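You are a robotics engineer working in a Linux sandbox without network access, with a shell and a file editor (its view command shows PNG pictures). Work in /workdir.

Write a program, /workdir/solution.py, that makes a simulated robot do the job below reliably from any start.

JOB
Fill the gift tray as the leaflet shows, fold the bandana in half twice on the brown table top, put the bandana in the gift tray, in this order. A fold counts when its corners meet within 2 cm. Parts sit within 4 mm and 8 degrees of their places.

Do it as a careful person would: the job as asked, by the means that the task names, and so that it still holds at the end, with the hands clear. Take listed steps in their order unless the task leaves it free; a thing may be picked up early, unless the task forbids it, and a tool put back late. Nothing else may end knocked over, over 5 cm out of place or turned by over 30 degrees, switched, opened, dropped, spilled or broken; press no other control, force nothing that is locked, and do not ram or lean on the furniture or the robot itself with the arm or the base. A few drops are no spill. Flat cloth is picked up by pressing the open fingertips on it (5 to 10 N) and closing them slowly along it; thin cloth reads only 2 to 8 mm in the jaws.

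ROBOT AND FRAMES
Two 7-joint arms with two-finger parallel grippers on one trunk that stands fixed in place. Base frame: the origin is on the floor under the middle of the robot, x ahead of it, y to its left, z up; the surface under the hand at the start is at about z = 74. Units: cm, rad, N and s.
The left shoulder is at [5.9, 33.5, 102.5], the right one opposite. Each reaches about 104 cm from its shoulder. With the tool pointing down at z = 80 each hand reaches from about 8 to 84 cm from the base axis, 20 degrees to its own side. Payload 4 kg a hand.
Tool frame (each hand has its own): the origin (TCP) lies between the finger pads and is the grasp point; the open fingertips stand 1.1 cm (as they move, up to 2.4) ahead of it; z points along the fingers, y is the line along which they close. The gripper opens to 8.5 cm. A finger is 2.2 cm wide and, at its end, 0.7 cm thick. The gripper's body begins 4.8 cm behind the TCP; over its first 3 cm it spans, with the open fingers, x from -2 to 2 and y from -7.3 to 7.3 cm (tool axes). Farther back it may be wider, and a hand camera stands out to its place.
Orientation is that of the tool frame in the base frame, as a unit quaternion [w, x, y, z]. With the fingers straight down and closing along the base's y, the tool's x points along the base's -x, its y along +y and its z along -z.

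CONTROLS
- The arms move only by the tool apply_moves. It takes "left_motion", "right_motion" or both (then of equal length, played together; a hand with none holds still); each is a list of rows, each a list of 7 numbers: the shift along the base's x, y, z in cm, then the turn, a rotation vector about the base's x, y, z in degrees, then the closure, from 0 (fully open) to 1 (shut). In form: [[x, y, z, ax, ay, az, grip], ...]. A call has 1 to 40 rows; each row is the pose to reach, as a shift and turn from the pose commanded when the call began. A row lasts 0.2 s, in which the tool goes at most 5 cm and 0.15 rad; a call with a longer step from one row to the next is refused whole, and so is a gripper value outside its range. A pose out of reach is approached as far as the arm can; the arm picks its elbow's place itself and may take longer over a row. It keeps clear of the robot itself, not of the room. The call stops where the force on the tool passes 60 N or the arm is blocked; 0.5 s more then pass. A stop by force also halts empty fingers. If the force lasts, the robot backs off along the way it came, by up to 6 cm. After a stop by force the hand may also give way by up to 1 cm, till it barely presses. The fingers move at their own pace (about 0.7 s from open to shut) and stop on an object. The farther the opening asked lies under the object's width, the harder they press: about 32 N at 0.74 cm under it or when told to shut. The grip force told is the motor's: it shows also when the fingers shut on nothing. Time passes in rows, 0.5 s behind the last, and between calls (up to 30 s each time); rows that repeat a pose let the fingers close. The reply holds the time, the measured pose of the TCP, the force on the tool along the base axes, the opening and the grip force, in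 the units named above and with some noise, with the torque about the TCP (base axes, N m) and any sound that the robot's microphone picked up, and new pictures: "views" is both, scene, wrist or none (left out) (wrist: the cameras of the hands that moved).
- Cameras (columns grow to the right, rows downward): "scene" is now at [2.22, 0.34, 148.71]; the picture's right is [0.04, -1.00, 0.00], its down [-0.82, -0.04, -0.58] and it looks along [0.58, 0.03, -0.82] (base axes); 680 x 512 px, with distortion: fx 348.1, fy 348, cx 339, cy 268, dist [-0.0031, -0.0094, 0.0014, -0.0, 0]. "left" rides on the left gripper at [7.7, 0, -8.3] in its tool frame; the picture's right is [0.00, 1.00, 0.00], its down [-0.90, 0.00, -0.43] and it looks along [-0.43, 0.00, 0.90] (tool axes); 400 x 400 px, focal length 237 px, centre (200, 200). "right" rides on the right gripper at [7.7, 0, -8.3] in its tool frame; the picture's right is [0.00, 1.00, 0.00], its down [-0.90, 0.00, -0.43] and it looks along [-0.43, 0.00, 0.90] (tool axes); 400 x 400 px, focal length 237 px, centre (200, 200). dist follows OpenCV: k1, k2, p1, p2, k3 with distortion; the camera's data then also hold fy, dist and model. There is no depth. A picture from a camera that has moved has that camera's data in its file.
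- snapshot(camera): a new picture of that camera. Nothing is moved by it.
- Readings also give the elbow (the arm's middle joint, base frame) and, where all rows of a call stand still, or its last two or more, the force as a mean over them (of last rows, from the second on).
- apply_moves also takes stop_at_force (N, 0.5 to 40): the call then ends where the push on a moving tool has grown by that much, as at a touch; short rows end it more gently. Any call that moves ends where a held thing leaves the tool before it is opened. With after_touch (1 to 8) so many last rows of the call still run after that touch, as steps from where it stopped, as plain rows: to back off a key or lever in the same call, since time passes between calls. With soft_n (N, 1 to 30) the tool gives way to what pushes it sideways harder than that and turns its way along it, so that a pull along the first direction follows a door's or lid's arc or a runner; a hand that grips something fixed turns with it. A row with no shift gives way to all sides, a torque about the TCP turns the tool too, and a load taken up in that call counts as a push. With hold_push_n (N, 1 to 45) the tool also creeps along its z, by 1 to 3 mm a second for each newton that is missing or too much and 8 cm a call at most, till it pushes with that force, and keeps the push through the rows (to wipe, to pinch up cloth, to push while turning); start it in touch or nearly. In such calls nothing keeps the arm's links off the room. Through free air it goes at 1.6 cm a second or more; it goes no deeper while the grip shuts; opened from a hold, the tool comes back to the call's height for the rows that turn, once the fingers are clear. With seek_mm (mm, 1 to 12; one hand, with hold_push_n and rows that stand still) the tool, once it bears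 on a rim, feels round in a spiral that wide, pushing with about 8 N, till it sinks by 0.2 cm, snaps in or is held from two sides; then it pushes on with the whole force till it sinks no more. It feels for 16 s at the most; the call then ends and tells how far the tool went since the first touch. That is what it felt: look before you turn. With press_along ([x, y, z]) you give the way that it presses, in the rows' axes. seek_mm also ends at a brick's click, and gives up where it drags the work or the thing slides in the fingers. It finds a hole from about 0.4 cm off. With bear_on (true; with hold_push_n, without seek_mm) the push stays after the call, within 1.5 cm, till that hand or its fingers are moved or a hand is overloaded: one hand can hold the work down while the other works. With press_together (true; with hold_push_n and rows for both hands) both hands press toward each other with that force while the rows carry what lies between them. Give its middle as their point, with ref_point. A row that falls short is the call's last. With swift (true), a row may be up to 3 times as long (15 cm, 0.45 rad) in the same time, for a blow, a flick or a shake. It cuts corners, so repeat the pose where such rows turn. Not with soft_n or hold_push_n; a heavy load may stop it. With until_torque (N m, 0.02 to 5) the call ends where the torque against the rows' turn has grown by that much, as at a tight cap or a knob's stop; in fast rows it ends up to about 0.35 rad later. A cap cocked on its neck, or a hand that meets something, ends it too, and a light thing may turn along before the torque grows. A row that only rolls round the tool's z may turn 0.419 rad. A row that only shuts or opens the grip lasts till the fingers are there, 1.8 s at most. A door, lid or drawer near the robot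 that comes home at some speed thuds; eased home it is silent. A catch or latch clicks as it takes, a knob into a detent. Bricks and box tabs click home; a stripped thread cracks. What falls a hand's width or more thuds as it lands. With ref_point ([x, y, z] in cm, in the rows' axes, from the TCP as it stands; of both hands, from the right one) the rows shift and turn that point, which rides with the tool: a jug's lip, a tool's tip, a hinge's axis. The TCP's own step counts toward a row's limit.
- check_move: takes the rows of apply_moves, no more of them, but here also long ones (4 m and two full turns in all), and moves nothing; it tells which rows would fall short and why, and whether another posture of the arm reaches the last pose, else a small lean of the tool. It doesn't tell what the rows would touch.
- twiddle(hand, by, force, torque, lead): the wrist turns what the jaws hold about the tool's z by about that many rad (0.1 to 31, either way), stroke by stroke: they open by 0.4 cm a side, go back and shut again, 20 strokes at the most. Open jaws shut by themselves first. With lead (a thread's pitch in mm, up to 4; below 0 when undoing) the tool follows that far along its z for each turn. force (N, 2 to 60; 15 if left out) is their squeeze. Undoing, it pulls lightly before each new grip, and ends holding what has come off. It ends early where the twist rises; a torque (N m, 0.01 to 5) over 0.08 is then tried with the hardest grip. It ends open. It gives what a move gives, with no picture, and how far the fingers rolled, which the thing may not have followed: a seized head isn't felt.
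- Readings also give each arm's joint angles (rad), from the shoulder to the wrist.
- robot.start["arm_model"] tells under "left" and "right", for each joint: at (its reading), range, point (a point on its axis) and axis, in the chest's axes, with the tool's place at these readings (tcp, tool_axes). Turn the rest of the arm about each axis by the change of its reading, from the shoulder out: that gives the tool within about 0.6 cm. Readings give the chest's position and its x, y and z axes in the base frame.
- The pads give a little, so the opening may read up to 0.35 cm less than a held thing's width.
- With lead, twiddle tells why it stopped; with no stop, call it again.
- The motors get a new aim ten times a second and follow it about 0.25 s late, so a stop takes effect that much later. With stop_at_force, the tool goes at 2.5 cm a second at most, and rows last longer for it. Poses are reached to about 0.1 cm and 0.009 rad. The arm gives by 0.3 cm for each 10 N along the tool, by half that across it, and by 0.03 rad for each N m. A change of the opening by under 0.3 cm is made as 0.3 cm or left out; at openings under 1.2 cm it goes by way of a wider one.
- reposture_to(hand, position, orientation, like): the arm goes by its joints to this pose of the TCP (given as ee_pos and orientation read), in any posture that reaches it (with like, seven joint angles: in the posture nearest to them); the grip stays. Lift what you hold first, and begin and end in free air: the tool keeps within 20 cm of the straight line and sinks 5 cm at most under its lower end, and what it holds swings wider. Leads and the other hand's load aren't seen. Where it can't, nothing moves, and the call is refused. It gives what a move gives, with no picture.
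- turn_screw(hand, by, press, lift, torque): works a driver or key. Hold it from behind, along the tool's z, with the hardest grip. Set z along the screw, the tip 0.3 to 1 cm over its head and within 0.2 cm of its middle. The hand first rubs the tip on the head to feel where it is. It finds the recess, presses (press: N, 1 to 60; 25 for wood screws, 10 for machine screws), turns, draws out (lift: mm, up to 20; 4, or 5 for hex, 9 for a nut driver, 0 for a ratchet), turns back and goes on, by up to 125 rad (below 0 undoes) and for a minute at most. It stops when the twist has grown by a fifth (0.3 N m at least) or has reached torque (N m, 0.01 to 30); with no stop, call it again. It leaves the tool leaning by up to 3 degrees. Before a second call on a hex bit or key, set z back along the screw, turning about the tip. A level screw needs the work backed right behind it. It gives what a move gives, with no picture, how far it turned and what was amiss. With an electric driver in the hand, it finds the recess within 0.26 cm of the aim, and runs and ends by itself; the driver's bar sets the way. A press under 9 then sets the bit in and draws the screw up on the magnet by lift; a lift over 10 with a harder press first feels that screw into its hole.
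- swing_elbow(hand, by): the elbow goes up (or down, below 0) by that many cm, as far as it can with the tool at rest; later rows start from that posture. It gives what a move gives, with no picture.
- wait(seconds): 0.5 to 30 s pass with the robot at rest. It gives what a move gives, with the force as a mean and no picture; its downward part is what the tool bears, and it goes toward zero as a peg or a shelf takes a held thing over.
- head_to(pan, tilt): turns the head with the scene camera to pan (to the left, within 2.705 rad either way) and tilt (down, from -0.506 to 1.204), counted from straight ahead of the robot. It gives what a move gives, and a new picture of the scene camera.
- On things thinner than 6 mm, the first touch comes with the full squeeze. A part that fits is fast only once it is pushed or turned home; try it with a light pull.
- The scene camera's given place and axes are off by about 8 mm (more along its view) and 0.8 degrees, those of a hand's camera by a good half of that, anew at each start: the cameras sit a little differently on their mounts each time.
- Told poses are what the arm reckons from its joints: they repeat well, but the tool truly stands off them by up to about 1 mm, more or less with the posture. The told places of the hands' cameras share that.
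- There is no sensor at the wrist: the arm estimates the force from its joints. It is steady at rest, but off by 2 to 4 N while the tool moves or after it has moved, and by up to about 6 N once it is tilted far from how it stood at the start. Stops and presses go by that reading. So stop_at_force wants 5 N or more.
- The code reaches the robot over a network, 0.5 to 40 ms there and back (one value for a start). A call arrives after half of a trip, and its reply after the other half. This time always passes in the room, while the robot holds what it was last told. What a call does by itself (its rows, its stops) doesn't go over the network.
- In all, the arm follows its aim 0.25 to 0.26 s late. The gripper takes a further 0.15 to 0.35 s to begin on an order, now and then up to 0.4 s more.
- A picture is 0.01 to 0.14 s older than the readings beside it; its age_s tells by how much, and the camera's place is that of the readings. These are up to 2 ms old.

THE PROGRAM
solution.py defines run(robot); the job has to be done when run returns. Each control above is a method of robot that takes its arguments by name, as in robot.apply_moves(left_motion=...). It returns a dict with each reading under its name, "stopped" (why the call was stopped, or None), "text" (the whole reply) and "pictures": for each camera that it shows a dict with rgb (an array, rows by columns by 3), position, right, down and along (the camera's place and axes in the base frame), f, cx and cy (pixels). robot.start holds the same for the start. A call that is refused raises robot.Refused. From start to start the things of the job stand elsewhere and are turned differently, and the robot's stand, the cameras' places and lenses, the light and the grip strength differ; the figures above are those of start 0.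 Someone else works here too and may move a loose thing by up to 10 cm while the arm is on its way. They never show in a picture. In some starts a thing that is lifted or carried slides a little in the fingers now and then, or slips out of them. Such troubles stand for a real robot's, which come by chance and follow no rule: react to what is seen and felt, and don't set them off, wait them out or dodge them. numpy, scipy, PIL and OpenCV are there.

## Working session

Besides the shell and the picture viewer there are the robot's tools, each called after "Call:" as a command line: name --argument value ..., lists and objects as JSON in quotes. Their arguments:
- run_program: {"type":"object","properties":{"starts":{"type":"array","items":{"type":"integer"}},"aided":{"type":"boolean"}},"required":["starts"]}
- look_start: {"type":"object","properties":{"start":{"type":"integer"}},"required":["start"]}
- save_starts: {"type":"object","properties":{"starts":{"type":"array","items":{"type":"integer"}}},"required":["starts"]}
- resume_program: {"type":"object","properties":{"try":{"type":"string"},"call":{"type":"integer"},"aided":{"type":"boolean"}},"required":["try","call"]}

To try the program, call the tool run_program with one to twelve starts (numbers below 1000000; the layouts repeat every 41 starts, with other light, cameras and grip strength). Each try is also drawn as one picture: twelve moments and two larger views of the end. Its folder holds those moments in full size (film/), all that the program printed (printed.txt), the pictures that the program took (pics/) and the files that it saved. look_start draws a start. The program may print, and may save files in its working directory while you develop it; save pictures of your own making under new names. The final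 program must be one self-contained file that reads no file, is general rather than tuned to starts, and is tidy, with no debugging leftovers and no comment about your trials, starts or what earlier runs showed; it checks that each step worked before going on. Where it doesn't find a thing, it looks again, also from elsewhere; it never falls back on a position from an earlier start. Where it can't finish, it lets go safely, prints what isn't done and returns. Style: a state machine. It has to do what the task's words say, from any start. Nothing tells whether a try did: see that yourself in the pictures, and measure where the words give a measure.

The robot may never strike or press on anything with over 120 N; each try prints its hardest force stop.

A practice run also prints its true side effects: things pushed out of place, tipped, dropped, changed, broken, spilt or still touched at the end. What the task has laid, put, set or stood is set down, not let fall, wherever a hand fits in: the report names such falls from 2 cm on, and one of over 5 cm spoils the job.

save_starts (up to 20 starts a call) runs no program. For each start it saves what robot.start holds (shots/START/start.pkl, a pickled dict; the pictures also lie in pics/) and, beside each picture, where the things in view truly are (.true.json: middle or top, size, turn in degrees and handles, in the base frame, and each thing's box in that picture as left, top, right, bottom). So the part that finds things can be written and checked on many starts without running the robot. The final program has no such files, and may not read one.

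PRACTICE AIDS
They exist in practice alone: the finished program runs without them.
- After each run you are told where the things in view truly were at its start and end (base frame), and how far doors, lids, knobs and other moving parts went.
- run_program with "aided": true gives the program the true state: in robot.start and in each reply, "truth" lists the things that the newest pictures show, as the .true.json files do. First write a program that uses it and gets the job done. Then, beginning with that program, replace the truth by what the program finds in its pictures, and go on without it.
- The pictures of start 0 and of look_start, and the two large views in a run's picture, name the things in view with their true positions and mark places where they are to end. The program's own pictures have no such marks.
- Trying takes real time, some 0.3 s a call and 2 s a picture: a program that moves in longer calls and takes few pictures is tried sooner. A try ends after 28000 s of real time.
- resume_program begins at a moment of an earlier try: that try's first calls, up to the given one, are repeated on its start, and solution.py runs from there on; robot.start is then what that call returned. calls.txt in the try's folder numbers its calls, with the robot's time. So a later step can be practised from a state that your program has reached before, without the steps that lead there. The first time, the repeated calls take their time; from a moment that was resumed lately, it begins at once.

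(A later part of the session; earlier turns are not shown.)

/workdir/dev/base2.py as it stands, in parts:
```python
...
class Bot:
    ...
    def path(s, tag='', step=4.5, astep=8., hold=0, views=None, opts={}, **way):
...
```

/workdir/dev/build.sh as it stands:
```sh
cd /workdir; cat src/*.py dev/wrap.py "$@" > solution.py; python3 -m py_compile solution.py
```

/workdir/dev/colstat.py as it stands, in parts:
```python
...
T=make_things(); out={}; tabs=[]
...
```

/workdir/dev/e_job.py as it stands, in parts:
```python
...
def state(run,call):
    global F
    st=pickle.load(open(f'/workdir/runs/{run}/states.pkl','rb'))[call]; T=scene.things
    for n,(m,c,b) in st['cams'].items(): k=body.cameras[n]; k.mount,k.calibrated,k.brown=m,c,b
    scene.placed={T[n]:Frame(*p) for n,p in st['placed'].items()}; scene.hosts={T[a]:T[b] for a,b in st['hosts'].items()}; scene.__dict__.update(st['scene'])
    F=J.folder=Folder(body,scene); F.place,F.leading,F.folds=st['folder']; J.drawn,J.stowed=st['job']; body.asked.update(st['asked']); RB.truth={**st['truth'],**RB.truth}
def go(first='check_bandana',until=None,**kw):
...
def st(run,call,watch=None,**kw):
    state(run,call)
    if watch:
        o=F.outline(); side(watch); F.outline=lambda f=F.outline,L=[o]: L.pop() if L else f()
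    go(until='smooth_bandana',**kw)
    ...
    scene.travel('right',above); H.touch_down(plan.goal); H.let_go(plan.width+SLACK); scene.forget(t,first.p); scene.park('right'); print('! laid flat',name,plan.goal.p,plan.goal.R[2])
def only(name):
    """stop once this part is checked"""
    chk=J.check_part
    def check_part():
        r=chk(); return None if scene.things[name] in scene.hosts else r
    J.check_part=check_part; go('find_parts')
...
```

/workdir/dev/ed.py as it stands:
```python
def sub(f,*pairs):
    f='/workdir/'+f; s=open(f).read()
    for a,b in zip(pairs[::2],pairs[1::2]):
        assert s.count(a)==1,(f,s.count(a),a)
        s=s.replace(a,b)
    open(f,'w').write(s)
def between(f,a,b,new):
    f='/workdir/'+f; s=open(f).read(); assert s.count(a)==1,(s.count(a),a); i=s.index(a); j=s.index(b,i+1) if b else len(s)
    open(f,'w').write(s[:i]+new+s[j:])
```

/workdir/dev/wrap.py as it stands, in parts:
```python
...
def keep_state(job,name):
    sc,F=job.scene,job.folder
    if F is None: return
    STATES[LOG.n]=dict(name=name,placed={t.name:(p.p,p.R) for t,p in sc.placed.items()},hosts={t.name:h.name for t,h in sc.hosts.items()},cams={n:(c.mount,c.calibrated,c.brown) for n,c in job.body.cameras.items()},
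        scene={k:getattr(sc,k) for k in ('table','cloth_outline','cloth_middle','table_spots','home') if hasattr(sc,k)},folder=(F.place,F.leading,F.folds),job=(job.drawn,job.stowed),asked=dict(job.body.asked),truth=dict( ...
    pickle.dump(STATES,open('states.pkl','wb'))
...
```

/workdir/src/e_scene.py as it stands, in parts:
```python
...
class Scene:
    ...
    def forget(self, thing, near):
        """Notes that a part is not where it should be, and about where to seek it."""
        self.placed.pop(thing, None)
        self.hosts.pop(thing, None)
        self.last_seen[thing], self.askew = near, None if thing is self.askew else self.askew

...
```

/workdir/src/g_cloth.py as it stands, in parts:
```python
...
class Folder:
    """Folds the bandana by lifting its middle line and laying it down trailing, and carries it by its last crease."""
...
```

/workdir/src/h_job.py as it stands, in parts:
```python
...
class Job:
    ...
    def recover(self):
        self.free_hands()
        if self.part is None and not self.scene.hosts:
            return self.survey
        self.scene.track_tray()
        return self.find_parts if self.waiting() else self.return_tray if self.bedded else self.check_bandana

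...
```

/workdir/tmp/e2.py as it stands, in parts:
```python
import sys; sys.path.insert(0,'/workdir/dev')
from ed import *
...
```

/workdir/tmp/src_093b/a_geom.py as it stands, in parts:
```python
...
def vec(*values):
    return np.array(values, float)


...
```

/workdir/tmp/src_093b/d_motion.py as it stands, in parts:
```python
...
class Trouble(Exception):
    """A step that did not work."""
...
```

Call:
resume_program --try "121_start229" --call 38 --aided true

```text
start 229: the program ran to its end; ended at 702 s after 287 calls; force stops 0; side effects: none; picture: runs/125_start229/film.png
truly, at the start (base frame, cm): gift tray middle [66.5, -36.8, 75.5], turned -18.0 degrees; divider bar middle [82.8, 1.7, 75.8], turned -77.0 degrees; velvet insert middle [69.4, -0.4, 77.3], turned -70.0 degrees; yellow miniature middle [52.8, 0.1, 76.5], turned 79.0 degrees; green miniature middle [59.7, -6.4, 76.5], turned -10.0 degrees; blue miniature middle [57.8, -0.6, 76.5], turned -94.0 degrees; pink miniature middle [57.4, -14.4, 76.5], turned 97.0 degrees; hand cream pot middle [50.8, 7.6, 75.6], turned 108.0 degrees; gold scarf ring middle [54.3, -7.6, 74.7], turned -176.0 degrees; silver scarf ring middle [49.7, -12.0, 74.7], turned 96.0 degrees; bandana middle [69.4, 32.8, 74.2], its own corners [[50.8, 46.1, 74.2], [55.6, 14.7, 74.1], [87.9, 18.7, 74.3], [83.4, 51.4, 74.1]], 94% lying open; brown table top top [80.5, 2.0, 74.0], turned -90.0 degrees; gift tray top [65.3, -40.4, 74.4], turned -18.0 degrees
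truly, at the end (base frame, cm): gift tray middle [62.4, -36.8, 75.5], turned -18.0 degrees; divider bar middle [84.7, 2.2, 74.6], turned -77.0 degrees; velvet insert middle [69.4, -0.4, 77.3], turned -70.0 degrees; yellow miniature middle [52.8, 0.1, 76.5], turned 79.0 degrees; green miniature middle [59.7, -6.4, 76.5], turned -10.0 degrees; blue miniature middle [57.8, -0.6, 76.5], turned -94.0 degrees; pink miniature middle [57.4, -14.4, 76.5], turned 97.0 degrees; hand cream pot middle [50.8, 7.6, 75.6], turned 108.0 degrees; gold scarf ring middle [54.3, -7.6, 74.7], turned -176.0 degrees; silver scarf ring middle [49.7, -12.0, 74.7], turned 96.0 degrees; bandana middle [69.4, 32.8, 74.2], its own corners [[50.8, 46.1, 74.2], [55.6, 14.7, 74.1], [87.9, 18.7, 74.3], [83.4, 51.4, 74.1]], 94% lying open; brown table top top [80.5, 2.0, 74.0], turned -90.0 degrees; gift tray top [61.2, -40.4, 74.4], turned -18.0 degrees
ok
! GAVE UP seating the divider
! END divider 9.16 37.05 -1.60 insert -4.59 25.92 -0.40 yellow 2.05 -15.43 -2.60 green 7.42 -11.17 -2.60 blue -1.78 -10.97 -2.60 pink 7.95 -16.06 -2.60 pot -18.63 -14.74 -2.60 gold ring -6.79 -16.65 -4.20 silver ring -4.23 -22.48 -5.70 | cloth 46.1 at -14.9 72.3 top 76.0 real 799
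```

```bash
cd /workdir && head -90 runs/125_start229/calls.log | cut -c1-170; tail -20 runs/125_start229/calls.log | cut -c1-170
```

```text
! job state('121_start229',38); only('divider')
STATE find_parts None 0
1 apply t84.2 r3  r[7] [ 69.79 -11.8   98.42] F[0.1, -1.7, 0.9] w4.32 g0.0 q[ 0.7  1.1 -1. ] 
2 snaps t0.0 r4 camera=right 
  found divider 0.95 53 0.43 [84.15  1.54 74.  ] 103.4 [0. 0. 1.]
  found divider 0.96 18 0.22 [81.7 11.8 74. ] 105.4 [-0.  0.  1.]
3 apply t89.6 r10  r[21] [58.82 -9.23 99.93] F[2.5, -0.3, 0.9] w4.32 g0.1 q[0.1 1.4 1.3] 
4 apply t90.5 r12  r[2] [ 58.33  -8.95 100.06] F[1.3, -1.0, -0.5] w4.32 g0.0 q[0.  1.4 1.4] 
5 snaps t0.0 r12 camera=right 
  found divider 0.85 93 0.63 [84.31  1.72 74.  ] 104.4 [-0.  0.  1.]
  found divider 0.99 15 0.18 [81.8  11.39 74.  ] -76.7 [ 0. -0.  1.]
6 apply t93.6 r17  r[6] [67.4   7.75 96.49] F[0.4, -2.3, 0.6] w4.32 g0.0 q[-0.   0.7  1.4] 
7 snaps t0.0 r18 camera=right 
  found divider 0.89 42 0.23 [84.37 -0.08 74.  ] 103.3 [ 0. -0.  1.]
8 apply t98.8 r23  r[21] [54.99 11.96 99.58] F[0.6, 0.0, 0.0] w4.32 g0.0 q[ 0.6  1.4 -1.2] 
9 snaps t0.0 r25 camera=right 
  found divider 0.97 71 0.5 [84.23  1.95 74.  ] 103.3 [-0.  0.  1.]
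  found divider 0.77 53 0.38 [86.56 -7.48 74.  ] 105.7 [ 0. -0.  1.]
10 apply t104.1 r31  r[16] [ 73.73 -33.04  99.61] F[0.1, 0.6, 1.2] w4.32 g0.1 q[0.2 1.4 1.5] 
11 snaps t0.0 r32 camera=right 
12 apply t109.1 r37  r[22] [ 58.35 -32.94 100.02] F[-1.2, -1.2, 0.9] w4.32 g0.1 q[ 0.8  1.4 -1. ] 
13 snaps t0.0 r38 camera=right 
  found divider 0.83 9 0.64 [88.88 -7.37 74.  ] 138.3 [-0. -0.  1.]
14 apply t112.7 r42  r[7] [ 69.72 -54.24  98.42] F[0.2, -0.3, 0.6] w4.32 g0.0 q[ 0.8  1.1 -1. ] 
15 snaps t0.0 r43 camera=right 
  found divider 0.87 18 0.69 [87.2  -6.18 74.  ] -22.9 [ 0. -0.  1.]
16 apply t118.8 r49  r[21] [ 58.34 -57.1  100.01] F[1.5, 1.3, 0.4] w4.32 g0.0 q[0.2 1.4 1.5] 
17 snaps t0.0 r50 camera=right 
  found divider 0.88 10 0.83 [88.04 -6.66 74.  ] -26.8 [-0.  0.  1.]
find_parts: the divider is nowhere to be seen
! find_parts None the divider is nowhere to be seen
Traceback (most recent call last):
  File "solution.py", line 2235, in run
    state = state() if self.attempt < MOST_ATTEMPTS else self.give_up()
            ~~~~~^^
  File "solution.py", line 2253, in find_parts
    self.scene.locate(*self.waiting())
    ~~~~~~~~~~~~~~~~~^^^^^^^^^^^^^^^^^
  File "solution.py", line 1057, in locate
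    self.seek(thing)
    ~~~~~~~~~^^^^^^^
  File "solution.py", line 1071, in seek
    raise Trouble(f'the {thing.name} is nowhere to be seen')
<run_path>.Trouble: the divider is nowhere to be seen
STATE recover None 0
18 apply t120.9 r52  l[1] [ 26.03  68.05 100.01] F[1.3, -0.9, 1.1] w2.4 g0.1 q[0.8 1.2 0.3] r[1] [ 58.35 -57.09 100.  ] F[1.5, 1.4, 0.4] w2.4 g0.0 q[0.2 1.4 1.5] 
19 repos t121.6 r53 hand=left [-0.43  0.34  0.84  1.71 -0.26  1.22  0.29] 
20 repos t125.8 r57 hand=right[-0.43  0.33  0.85  1.72 -0.26  1.21  0.3 ] 
STATE find_parts None 1
21 apply t129.8 r61  r[17] [ 69.98 -11.88  98.38] F[0.3, -1.8, -0.9] w2.4 g0.0 q[ 0.6  1.  -1.1] 
22 snaps t0.0 r61 camera=right 
  found divider 0.95 60 0.43 [84.17  1.48 74.  ] 103.4 [0. 0. 1.]
23 apply t135.1 r67  r[21] [58.75 -9.15 99.95] F[0.4, 2.3, 0.1] w2.4 g0.0 q[-0.1  1.4  1.3] 
24 apply t136.0 r69  r[2] [58.24 -8.94 99.98] F[1.1, 0.7, 0.5] w2.4 g0.0 q[-0.1  1.4  1.4] 
25 snaps t0.0 r70 camera=right 
  found divider 0.95 83 0.52 [84.3   1.63 74.  ] 104.6 [0. 0. 1.]
  found divider 0.86 23 0.26 [81.64 11.77 74.  ] -74.2 [ 0. -0.  1.]
26 apply t138.9 r73  r[7] [67.43  7.7  96.54] F[0.1, -1.9, 0.7] w2.4 g0.0 q[-0.1  0.7  1.3] 
27 snaps t0.0 r74 camera=right 
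  found divider 0.94 95 0.59 [84.26  2.05 74.  ] -76.5 [ 0. -0.  1.]
  found divider 0.7 52 0.27 [87.22 -7.66 74.  ] 113.9 [-0. -0.  1.]
28 apply t145.1 r81  r[21] [54.99 11.99 99.63] F[-0.1, -1.8, 0.9] w2.4 g0.0 q[ 0.5  1.4 -1.2] 
29 snaps t0.0 r82 camera=right 
  found divider 0.96 86 0.61 [83.99  2.32 74.  ] -75.3 [0. 0. 1.]
  found divider 0.87 15 0.19 [83.74 -8.19 74.  ] 77.7 [-0.  0.  1.]
30 apply t150.0 r87  r[16] [ 73.8  -33.11  99.64] F[-1.7, 0.8, 1.4] w2.4 g0.0 q[0.1 1.4 1.4] 
31 snaps t0.0 r88 camera=right 
32 apply t154.7 r92  r[20] [ 59.03 -32.97 100.02] F[0.3, 0.7, 0.6] w2.4 g0.0 q[ 0.7  1.4 -1. ] 
33 apply t155.6 r93  r[2] [ 58.27 -32.97  99.92] F[0.6, -0.3, 2.1] w2.4 g0.1 q[ 0.7  1.4 -1.1] 
34 snaps t0.0 r94 camera=right 
  found divider 0.9 39 0.44 [83.65  0.07 74.  ] -76.8 [-0.  0.  1.]
35 apply t158.6 r97  r[7] [ 69.83 -54.32  98.39] F[-0.9, -0.6, -0.1] w2.4 g0.1 q[ 0.7  1.1 -1. ] 
36 snaps t0.0 r98 camera=right 
  found divider 0.89 53 0.43 [83.64  0.07 74.  ] 103.3 [ 0. -0.  1.]
  found divider 0.82 13 0.23 [90.5  -9.88 74.  ] -42.9 [0. 0. 1.]
37 apply t164.0 r103  r[21] [ 58.19 -56.95 100.03] F[1.5, 0.2, 0.2] w2.4 g0.0 q[0.2 1.4 1.5] 
38 snaps t0.0 r105 camera=right 
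  found divider 0.77 3 0.6 [87.41 -7.21 74.  ] -49.7 [-0.  0.  1.]
find_parts: the divider is nowhere to be seen
! find_parts None the divider is nowhere to be seen
Traceback (most recent call last):
  File "solution.py", line 2235, in run
    state = state() if self.attempt < MOST_ATTEMPTS else self.give_up()
            ~~~~~^^
  File "solution.py", line 2253, in find_parts
    self.scene.locate(*self.waiting())
    ~~~~~~~~~~~~~~~~~^^^^^^^^^^^^^^^^^
  File "solution.py", line 1057, in locate
    self.seek(thing)
    ~~~~~~~~~^^^^^^^
  File "solution.py", line 2253, in find_parts
    self.scene.locate(*self.waiting())
    ~~~~~~~~~~~~~~~~~^^^^^^^^^^^^^^^^^
  File "solution.py", line 1057, in locate
    self.seek(thing)
    ~~~~~~~~~^^^^^^^
  File "solution.py", line 1071, in seek
    raise Trouble(f'the {thing.name} is nowhere to be seen')
<run_path>.Trouble: the divider is nowhere to be seen
STATE recover None 13
282 apply t694.5 r792  l[1] [ 26.03  68.03 100.02] F[0.4, -0.6, 1.3] w2.4 g0.0 q[0.9 1.2 0.3] r[1] [ 58.24 -56.99  99.98] F[0.4, 0.1, 0.2] w2.4 g0.1 q[0.2 1.4 1.5] 
283 repos t695.2 r793 hand=lef[-0.42  0.34  0.85  1.71 -0.27  1.22  0.3 ] 
284 repos t699.2 r798 hand=rig[-0.41  0.34  0.87  1.72 -0.27  1.21  0.3 ] 
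STATE find_parts None 14
not done: seating the divider, seating the insert, seating the yellow, seating the green, seating the blue, seating the pink, seating the pot, seating the gold ring, seat
! GAVE UP seating the divider
285 apply t700.5 r799  l[1] [ 26.02  68.04 100.02] F[0.4, -0.8, 1.7] w4.4 g0.1 q[0.9 1.2 0.3] r[1] [ 25.98 -67.98 100.03] F[0.3, -1.5, 0.0] w4.4 g0.0 q[0.9 1.2 0.3] 
286 repos t701.2 r799 hand=lef[-0.42  0.34  0.85  1.71 -0.27  1.22  0.3 ] 
287 repos t702.0 r800 hand=rig[-0.41  0.34  0.87  1.72 -0.27  1.21  0.3 ] 
! END divider 9.16 37.05 -1.60 insert -4.59 25.92 -0.40 yellow 2.05 -15.43 -2.60 green 7.42 -11.17 -2.60 blue -1.78 -10.97 -2.60 pink 7.95 -16.06 -2.60 pot -18.63 -14.74 
```

```bash
cd /workdir && sed -n 70,76p runs/121_start229/calls.log | cut -c1-200; grep -n -B2 "left the tool" runs/124_start208/calls.log runs/124_start225/calls.log | grep apply | cut -c1-200;  grep -n -B2 "pink has slipped" runs/121_start232/calls.log | head -4| cut -c1-200; sed -n 92,100p runs/121_start229/calls.log | cut -c1-150
python3 - <<'E'
import sys; sys.path.insert(0,'/workdir/dev')
from ed import *
sub('/workdir/dev/wrap.py',"for k in ('table','cloth_outline','cloth_middle','table_spots','home') if hasattr(sc,k)},","for k in ('table','cloth_outline','cloth_middle','table_spots','home') if hasattr(sc,k)},last={t.name:p for t,p in sc.last_seen.items()},")
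sub('/workdir/dev/e_job.py',"    F=J.folder=Folder(body,scene); F.place,F.leading,F.folds=st['folder'];","    scene.last_seen={T[n]:p for n,p in st.get('last',{}).items()}\n    F=J.folder=Folder(body,scene); F.place,F.leading,F.folds=st['folder'];",
"def only(name):\n    \"\"\"stop once this part is checked\"\"\"\n","def only(name,near=None):\n    \"\"\"stop once this part is checked\"\"\"\n    if near is not None: scene.forget(scene.things[name],vec(*near))\n    rec=J.recover; n=[0]\n    def recover():\n        n[0]+=1; return rec() if n[0]<3 else None\n    J.recover=recover\n")
sub('/workdir/src/e_scene.py',"""            raise Trouble(f'the {thing.name} is nowhere to be seen')""","""            self.last_seen.setdefault(thing, self.home)                 # next time it is sought lying, too
            raise Trouble(f'the {thing.name} is nowhere to be seen')""")
E
sh dev/build.sh dev/e_job.py
```

```text
30 snaps t0.0 r129 camera=right 
  held 36 0.93 [ 0.    0.03 -0.01] [-0.13 -0.    0.12]
31 apply t68.2 r131  r[2] [82.51 -0.61 79.39] F[1.0, 0.3, -0.4] w1.2 g37.8 q[ 0.8  0.7 -1.4] 
STATE seat_part divider 0
32 apply t69.7 r134  r[14] [80.46 -4.46 89.31] F[1.4, 0.0, 2.2] w0.0 g26.5 q[ 0.7  0.9 -1.2] stopped in row 5 (right hand): the held thing left the tool; the commanded pose is now the
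seat_part: the right hand was stopped: stopped in row 5 (right hand): the held thing left the tool; the commanded pose is now the measured one
! seat_part divider the right hand was stopped: stopped in row 5 (right hand): the held thing left the tool; t
runs/124_start208/calls.log-107-46 apply t108.6 r173  r[2] [ 73.11 -14.86  80.19] F[-0.1, -0.8, -0.7] w5.53 g8.2 q[ 0.6  1.4 -1.7] 
runs/124_start208/calls.log:109:47 apply t112.3 r180  r[16] [ 44.16 -58.99  91.64] F[1.1, 0.6, 2.1] w5.24 g0.1 q[ 0.6  1.1 -0.3] stopped in row 15 (right hand): the held thing left the tool; the comma
runs/124_start225/calls.log-103-44 apply t106.7 r171  r[2] [ 51.79 -10.72  80.18] F[-1.0, -1.2, -2.7] w5.52 g9.9 q[-0.   0.8  1.3] 
runs/124_start225/calls.log:105:45 apply t109.8 r176  r[16] [ 50.97 -28.13  91.33] F[0.2, 0.4, -0.6] w5.16 g0.1 q[0.4 1.  0.4] stopped in row 14 (right hand): the held thing left the tool; the command
441-189 apply t311.6 r530  r[14] [ 55.92 -66.52  86.38] F[0.1, -1.1, 0.9] w1.27 g2.2 q[0.5 1.2 0.6] 
442-190 snaps t0.0 r531 camera=right 
443:seat_part: the pink has slipped from the fingers
444:! seat_part pink the pink has slipped from the fingers
<run_path>.Trouble: the right hand was stopped: stopped in row 5 (right hand): the held thing left the tool; the commanded pose is now the measured on
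STATE recover divider 0
33 apply t71.0 r135  r[1] [80.43 -4.47 89.31] F[0.6, 0.1, 0.3] w4.32 g0.0 q[ 0.7  0.9 -1.2] 
34 apply t72.8 r137  r[6] [80.47 -4.5  96.36] F[-0.3, -1.9, 1.8] w4.32 g0.1 q[ 0.7  1.1 -1.3] 
35 repos t73.5 r137 hand=left [-0.43  0.34  0.84  1.71 -0.26  1.22  0.3 ] 
36 repos t78.8 r143 hand=right[-0.41  0.34  0.87  1.72 -0.27  1.22  0.3 ] 
37 apply t81.8 r147  r[12] [ 62.3  -36.83  97.94] F[0.2, 1.2, 0.0] w4.32 g0.0 q[ 0.7  1.4 -0.7] 
38 snaps t0.0 r148 camera=right 
  confirm tray 84 0.99 [ 0.01  0.03 -0.01]Traceback (most recent call last):
  File "<stdin>", line 3, in <module>
  File "/workdir/dev/ed.py", line 2, in sub
    f='/workdir/'+f; s=open(f).read()
                       ~~~~^^^
FileNotFoundError: [Errno 2] No such file or directory: '/workdir//workdir/dev/wrap.py'
```

```bash
cd /workdir && python3 - <<'E'
import sys; sys.path.insert(0,'/workdir/dev')
from ed import *
sub('dev/wrap.py',"for k in ('table','cloth_outline','cloth_middle','table_spots','home') if hasattr(sc,k)},","for k in ('table','cloth_outline','cloth_middle','table_spots','home') if hasattr(sc,k)},last={t.name:p for t,p in sc.last_seen.items()},")
sub('dev/e_job.py',"    F=J.folder=Folder(body,scene); F.place,F.leading,F.folds=st['folder'];","    scene.last_seen={T[n]:p for n,p in st.get('last',{}).items()}\n    F=J.folder=Folder(body,scene); F.place,F.leading,F.folds=st['folder'];",
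"def only(name):\n    \"\"\"stop once this part is checked\"\"\"\n","def only(name,near=None):\n    \"\"\"stop once this part is checked\"\"\"\n    if near is not None: scene.forget(scene.things[name],vec(*near))\n    rec=J.recover; n=[0]\n    def recover():\n        n[0]+=1; return rec() if n[0]<3 else None\n    J.recover=recover\n")
sub('src/e_scene.py',"""            raise Trouble(f'the {thing.name} is nowhere to be seen')""","""            self.last_seen.setdefault(thing, self.home)                 # next time it is sought lying, too
            raise Trouble(f'the {thing.name} is nowhere to be seen')""")
E
sh dev/build.sh dev/e_job.py; cat > tmp/queue.txt <<'E'
state('121_start229',38); only('divider',(80.4,-4.5,89))
state('124_start208',53); only('insert',(44.2,-59,91))
state('124_start225',51); only('insert',(51,-28.1,91))
E
```

```text
(no output)
```

Call:
resume_program --try "121_start229" --call 38 --aided true

```text
start 229: the program ran to its end; ended at 366 s after 143 calls; force stops 0; side effects: none; picture: runs/126_start229/film.png
truly, at the start (base frame, cm): gift tray middle [66.5, -36.8, 75.5], turned -18.0 degrees; divider bar middle [82.8, 1.7, 75.8], turned -77.0 degrees; velvet insert middle [69.4, -0.4, 77.3], turned -70.0 degrees; yellow miniature middle [52.8, 0.1, 76.5], turned 79.0 degrees; green miniature middle [59.7, -6.4, 76.5], turned -10.0 degrees; blue miniature middle [57.8, -0.6, 76.5], turned -94.0 degrees; pink miniature middle [57.4, -14.4, 76.5], turned 97.0 degrees; hand cream pot middle [50.8, 7.6, 75.6], turned 108.0 degrees; gold scarf ring middle [54.3, -7.6, 74.7], turned -176.0 degrees; silver scarf ring middle [49.7, -12.0, 74.7], turned 96.0 degrees; bandana middle [69.4, 32.8, 74.2], its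 own corners [[50.8, 46.1, 74.2], [55.6, 14.7, 74.1], [87.9, 18.7, 74.3], [83.4, 51.4, 74.1]], 94% lying open; brown table top top [80.5, 2.0, 74.0], turned -90.0 degrees; gift tray top [65.3, -40.4, 74.4], turned -18.0 degrees
truly, at the end (base frame, cm): gift tray middle [57.6, -41.6, 75.5], turned -27.0 degrees; divider bar middle [60.7, -35.5, 76.2], turned 153.0 degrees; velvet insert middle [69.1, -0.1, 77.3], turned -71.0 degrees; yellow miniature middle [52.8, 0.1, 76.5], turned 79.0 degrees; green miniature middle [59.7, -6.4, 76.5], turned -10.0 degrees; blue miniature middle [57.8, -0.6, 76.5], turned -94.0 degrees; pink miniature middle [56.7, -14.4, 76.5], turned 96.0 degrees; hand cream pot middle [50.8, 7.6, 75.6], turned 108.0 degrees; gold scarf ring middle [54.3, -7.6, 74.7], turned -176.0 degrees; silver scarf ring middle [49.7, -12.0, 74.7], turned 96.0 degrees; bandana middle [69.4, 32.8, 74.2], its own corners [[50.8, 46.1, 74.2], [55.6, 14.7, 74.1], [87.9, 18.7, 74.3], [83.4, 51.4, 74.1]], 94% lying open; brown table top top [80.5, 2.0, 74.0], turned -90.0 degrees; gift tray top [55.9, -45.0, 74.4], turned -27.0 degrees
ok
! END insert -8.59 31.34 -0.40 yellow 2.70 -15.35 -2.60 green 8.00 -10.94 -2.60 blue -1.21 -10.85 -2.60 pink 8.38 -16.38 -2.60 pot -17.99 -14.80 -2.60 gold ring -6.12 -16.44 -4.20 silver ring -3.45 -22.22 -5.70 | cloth 46.1 at -23.3 75.5 top 76.0 real 388
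```

Call:
resume_program --try "124_start208" --call 53 --aided true

```text
start 208: the program ran to its end; ended at 206 s after 36 calls; force stops 0; side effects: none; picture: runs/127_start208/film.png
truly, at the start (base frame, cm): gift tray middle [53.8, -55.0, 75.5], turned 113.0 degrees; divider bar middle [66.0, -17.8, 75.8], turned -89.0 degrees; velvet insert middle [73.2, -14.7, 77.3], turned 86.0 degrees; yellow miniature middle [43.3, -34.6, 76.5], turned -137.0 degrees; green miniature middle [50.1, -20.1, 76.5], turned -103.0 degrees; blue miniature middle [50.8, -27.3, 76.5], turned -113.0 degrees; pink miniature middle [54.1, -16.8, 76.5], turned 137.0 degrees; hand cream pot middle [56.7, -23.3, 75.6], turned 67.0 degrees; gold scarf ring middle [56.0, -31.5, 74.7], turned -102.0 degrees; silver scarf ring middle [60.9, -17.7, 74.7], turned 17.0 degrees; bandana middle [53.4, 17.0, 74.2], its own corners [[33.7, 28.6, 74.2], [41.2, -2.3, 74.1], [73.1, 4.5, 74.3], [65.8, 36.7, 74.1]], 94% lying open; brown table top top [70.5, -13.0, 74.0], turned -90.0 degrees; gift tray top [57.3, -53.5, 74.4], turned 113.0 degrees
truly, at the end (base frame, cm): gift tray middle [53.4, -55.5, 75.5], turned 113.0 degrees; divider bar middle [47.1, -58.2, 76.2], turned -67.0 degrees; velvet insert middle [43.3, -59.7, 77.7], turned 113.0 degrees; yellow miniature middle [43.3, -34.6, 76.5], turned -137.0 degrees; green miniature middle [50.1, -20.1, 76.5], turned -103.0 degrees; blue miniature middle [50.8, -27.3, 76.5], turned -113.0 degrees; pink miniature middle [54.1, -16.8, 76.5], turned 137.0 degrees; hand cream pot middle [56.7, -23.3, 75.6], turned 67.0 degrees; gold scarf ring middle [56.0, -31.5, 74.7], turned -102.0 degrees; silver scarf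 ring middle [60.9, -17.7, 74.7], turned 17.0 degrees; bandana middle [53.4, 17.0, 74.2], its own corners [[33.7, 28.6, 74.2], [41.2, -2.3, 74.1], [73.1, 4.5, 74.3], [65.8, 36.7, 74.1]], 94% lying open; brown table top top [70.5, -13.0, 74.0], turned -90.0 degrees; gift tray top [56.9, -54.0, 74.4], turned 113.0 degrees
ok
! END insert 0.08 0.08 -0.00 yellow 31.30 -9.81 -2.60 green 38.90 -21.73 -2.60 blue 28.89 -19.56 -2.60 pink 34.17 -26.70 -2.60 pot 23.52 -26.56 -2.60 gold ring 12.61 -22.71 -4.20 silver ring 23.39 -32.61 -5.70 | cloth 46.2 at 66.7 -24.4 top 76.0 real 166
```

Call:
resume_program --try "124_start225" --call 51 --aided true

```text
start 225: the program ran to its end; ended at 201 s after 35 calls; force stops 0; side effects: none; picture: runs/128_start225/film.png
truly, at the start (base frame, cm): gift tray middle [50.8, -41.7, 75.5], turned 1.0 degrees; divider bar middle [59.5, -5.8, 75.8], turned -86.0 degrees; velvet insert middle [51.9, -10.6, 77.3], turned 102.0 degrees; yellow miniature middle [66.3, -18.5, 76.5], turned 159.0 degrees; green miniature middle [37.0, -15.1, 76.5], turned 73.0 degrees; blue miniature middle [49.0, 3.4, 76.5], turned 105.0 degrees; pink miniature middle [41.1, -13.4, 76.5], turned -114.0 degrees; hand cream pot middle [34.4, 2.1, 75.6], turned 113.0 degrees; gold scarf ring middle [35.0, -6.9, 74.7], turned 161.0 degrees; silver scarf ring middle [65.1, -5.0, 74.7], turned 76.0 degrees; bandana middle [50.7, 31.3, 74.2], its own corners [[30.8, 42.5, 74.2], [38.9, 11.8, 74.1], [70.6, 19.2, 74.3], [62.6, 51.3, 74.1]], 94% lying open; brown table top top [65.5, -3.0, 74.0], turned -90.0 degrees; gift tray top [50.9, -45.5, 74.4], turned 1.0 degrees; leaflet middle [86.2, -35.5, 87.3], turned -105.0 degrees
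truly, at the end (base frame, cm): gift tray middle [51.1, -41.2, 75.5], turned 1.0 degrees; divider bar middle [51.0, -34.4, 76.2], turned -179.0 degrees; velvet insert middle [51.0, -30.3, 77.7], turned 1.0 degrees; yellow miniature middle [66.3, -18.5, 76.5], turned 159.0 degrees; green miniature middle [37.0, -15.1, 76.5], turned 73.0 degrees; blue miniature middle [49.0, 3.4, 76.5], turned 105.0 degrees; pink miniature middle [41.1, -13.4, 76.5], turned -114.0 degrees; hand cream pot middle [34.4, 2.1, 75.6], turned 113.0 degrees; gold scarf ring middle [35.0, -6.9, 74.7], turned 161.0 degrees; silver scarf ring middle [65.1, -5.0, 74.7], turned 76.0 degrees; bandana middle [50.7, 31.3, 74.2], its own corners [[30.8, 42.5, 74.2], [38.9, 11.8, 74.1], [70.6, 19.2, 74.3], [62.6, 51.3, 74.1]], 94% lying open; brown table top top [65.5, -3.0, 74.0], turned -90.0 degrees; gift tray top [51.2, -45.0, 74.4], turned 1.0 degrees; leaflet middle [86.2, -35.5, 87.3], turned -105.0 degrees
ok
! END insert 0.09 0.04 -0.00 yellow 23.70 11.53 -2.60 green -8.63 15.44 -2.60 blue 0.59 33.73 -2.60 pink -10.70 17.07 -2.60 pot -20.78 32.68 -2.60 gold ring -23.98 23.68 -4.20 silver ring 6.15 25.05 -5.70 | cloth 46.1 at 0.9 76.4 top 76.0 real 144
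```

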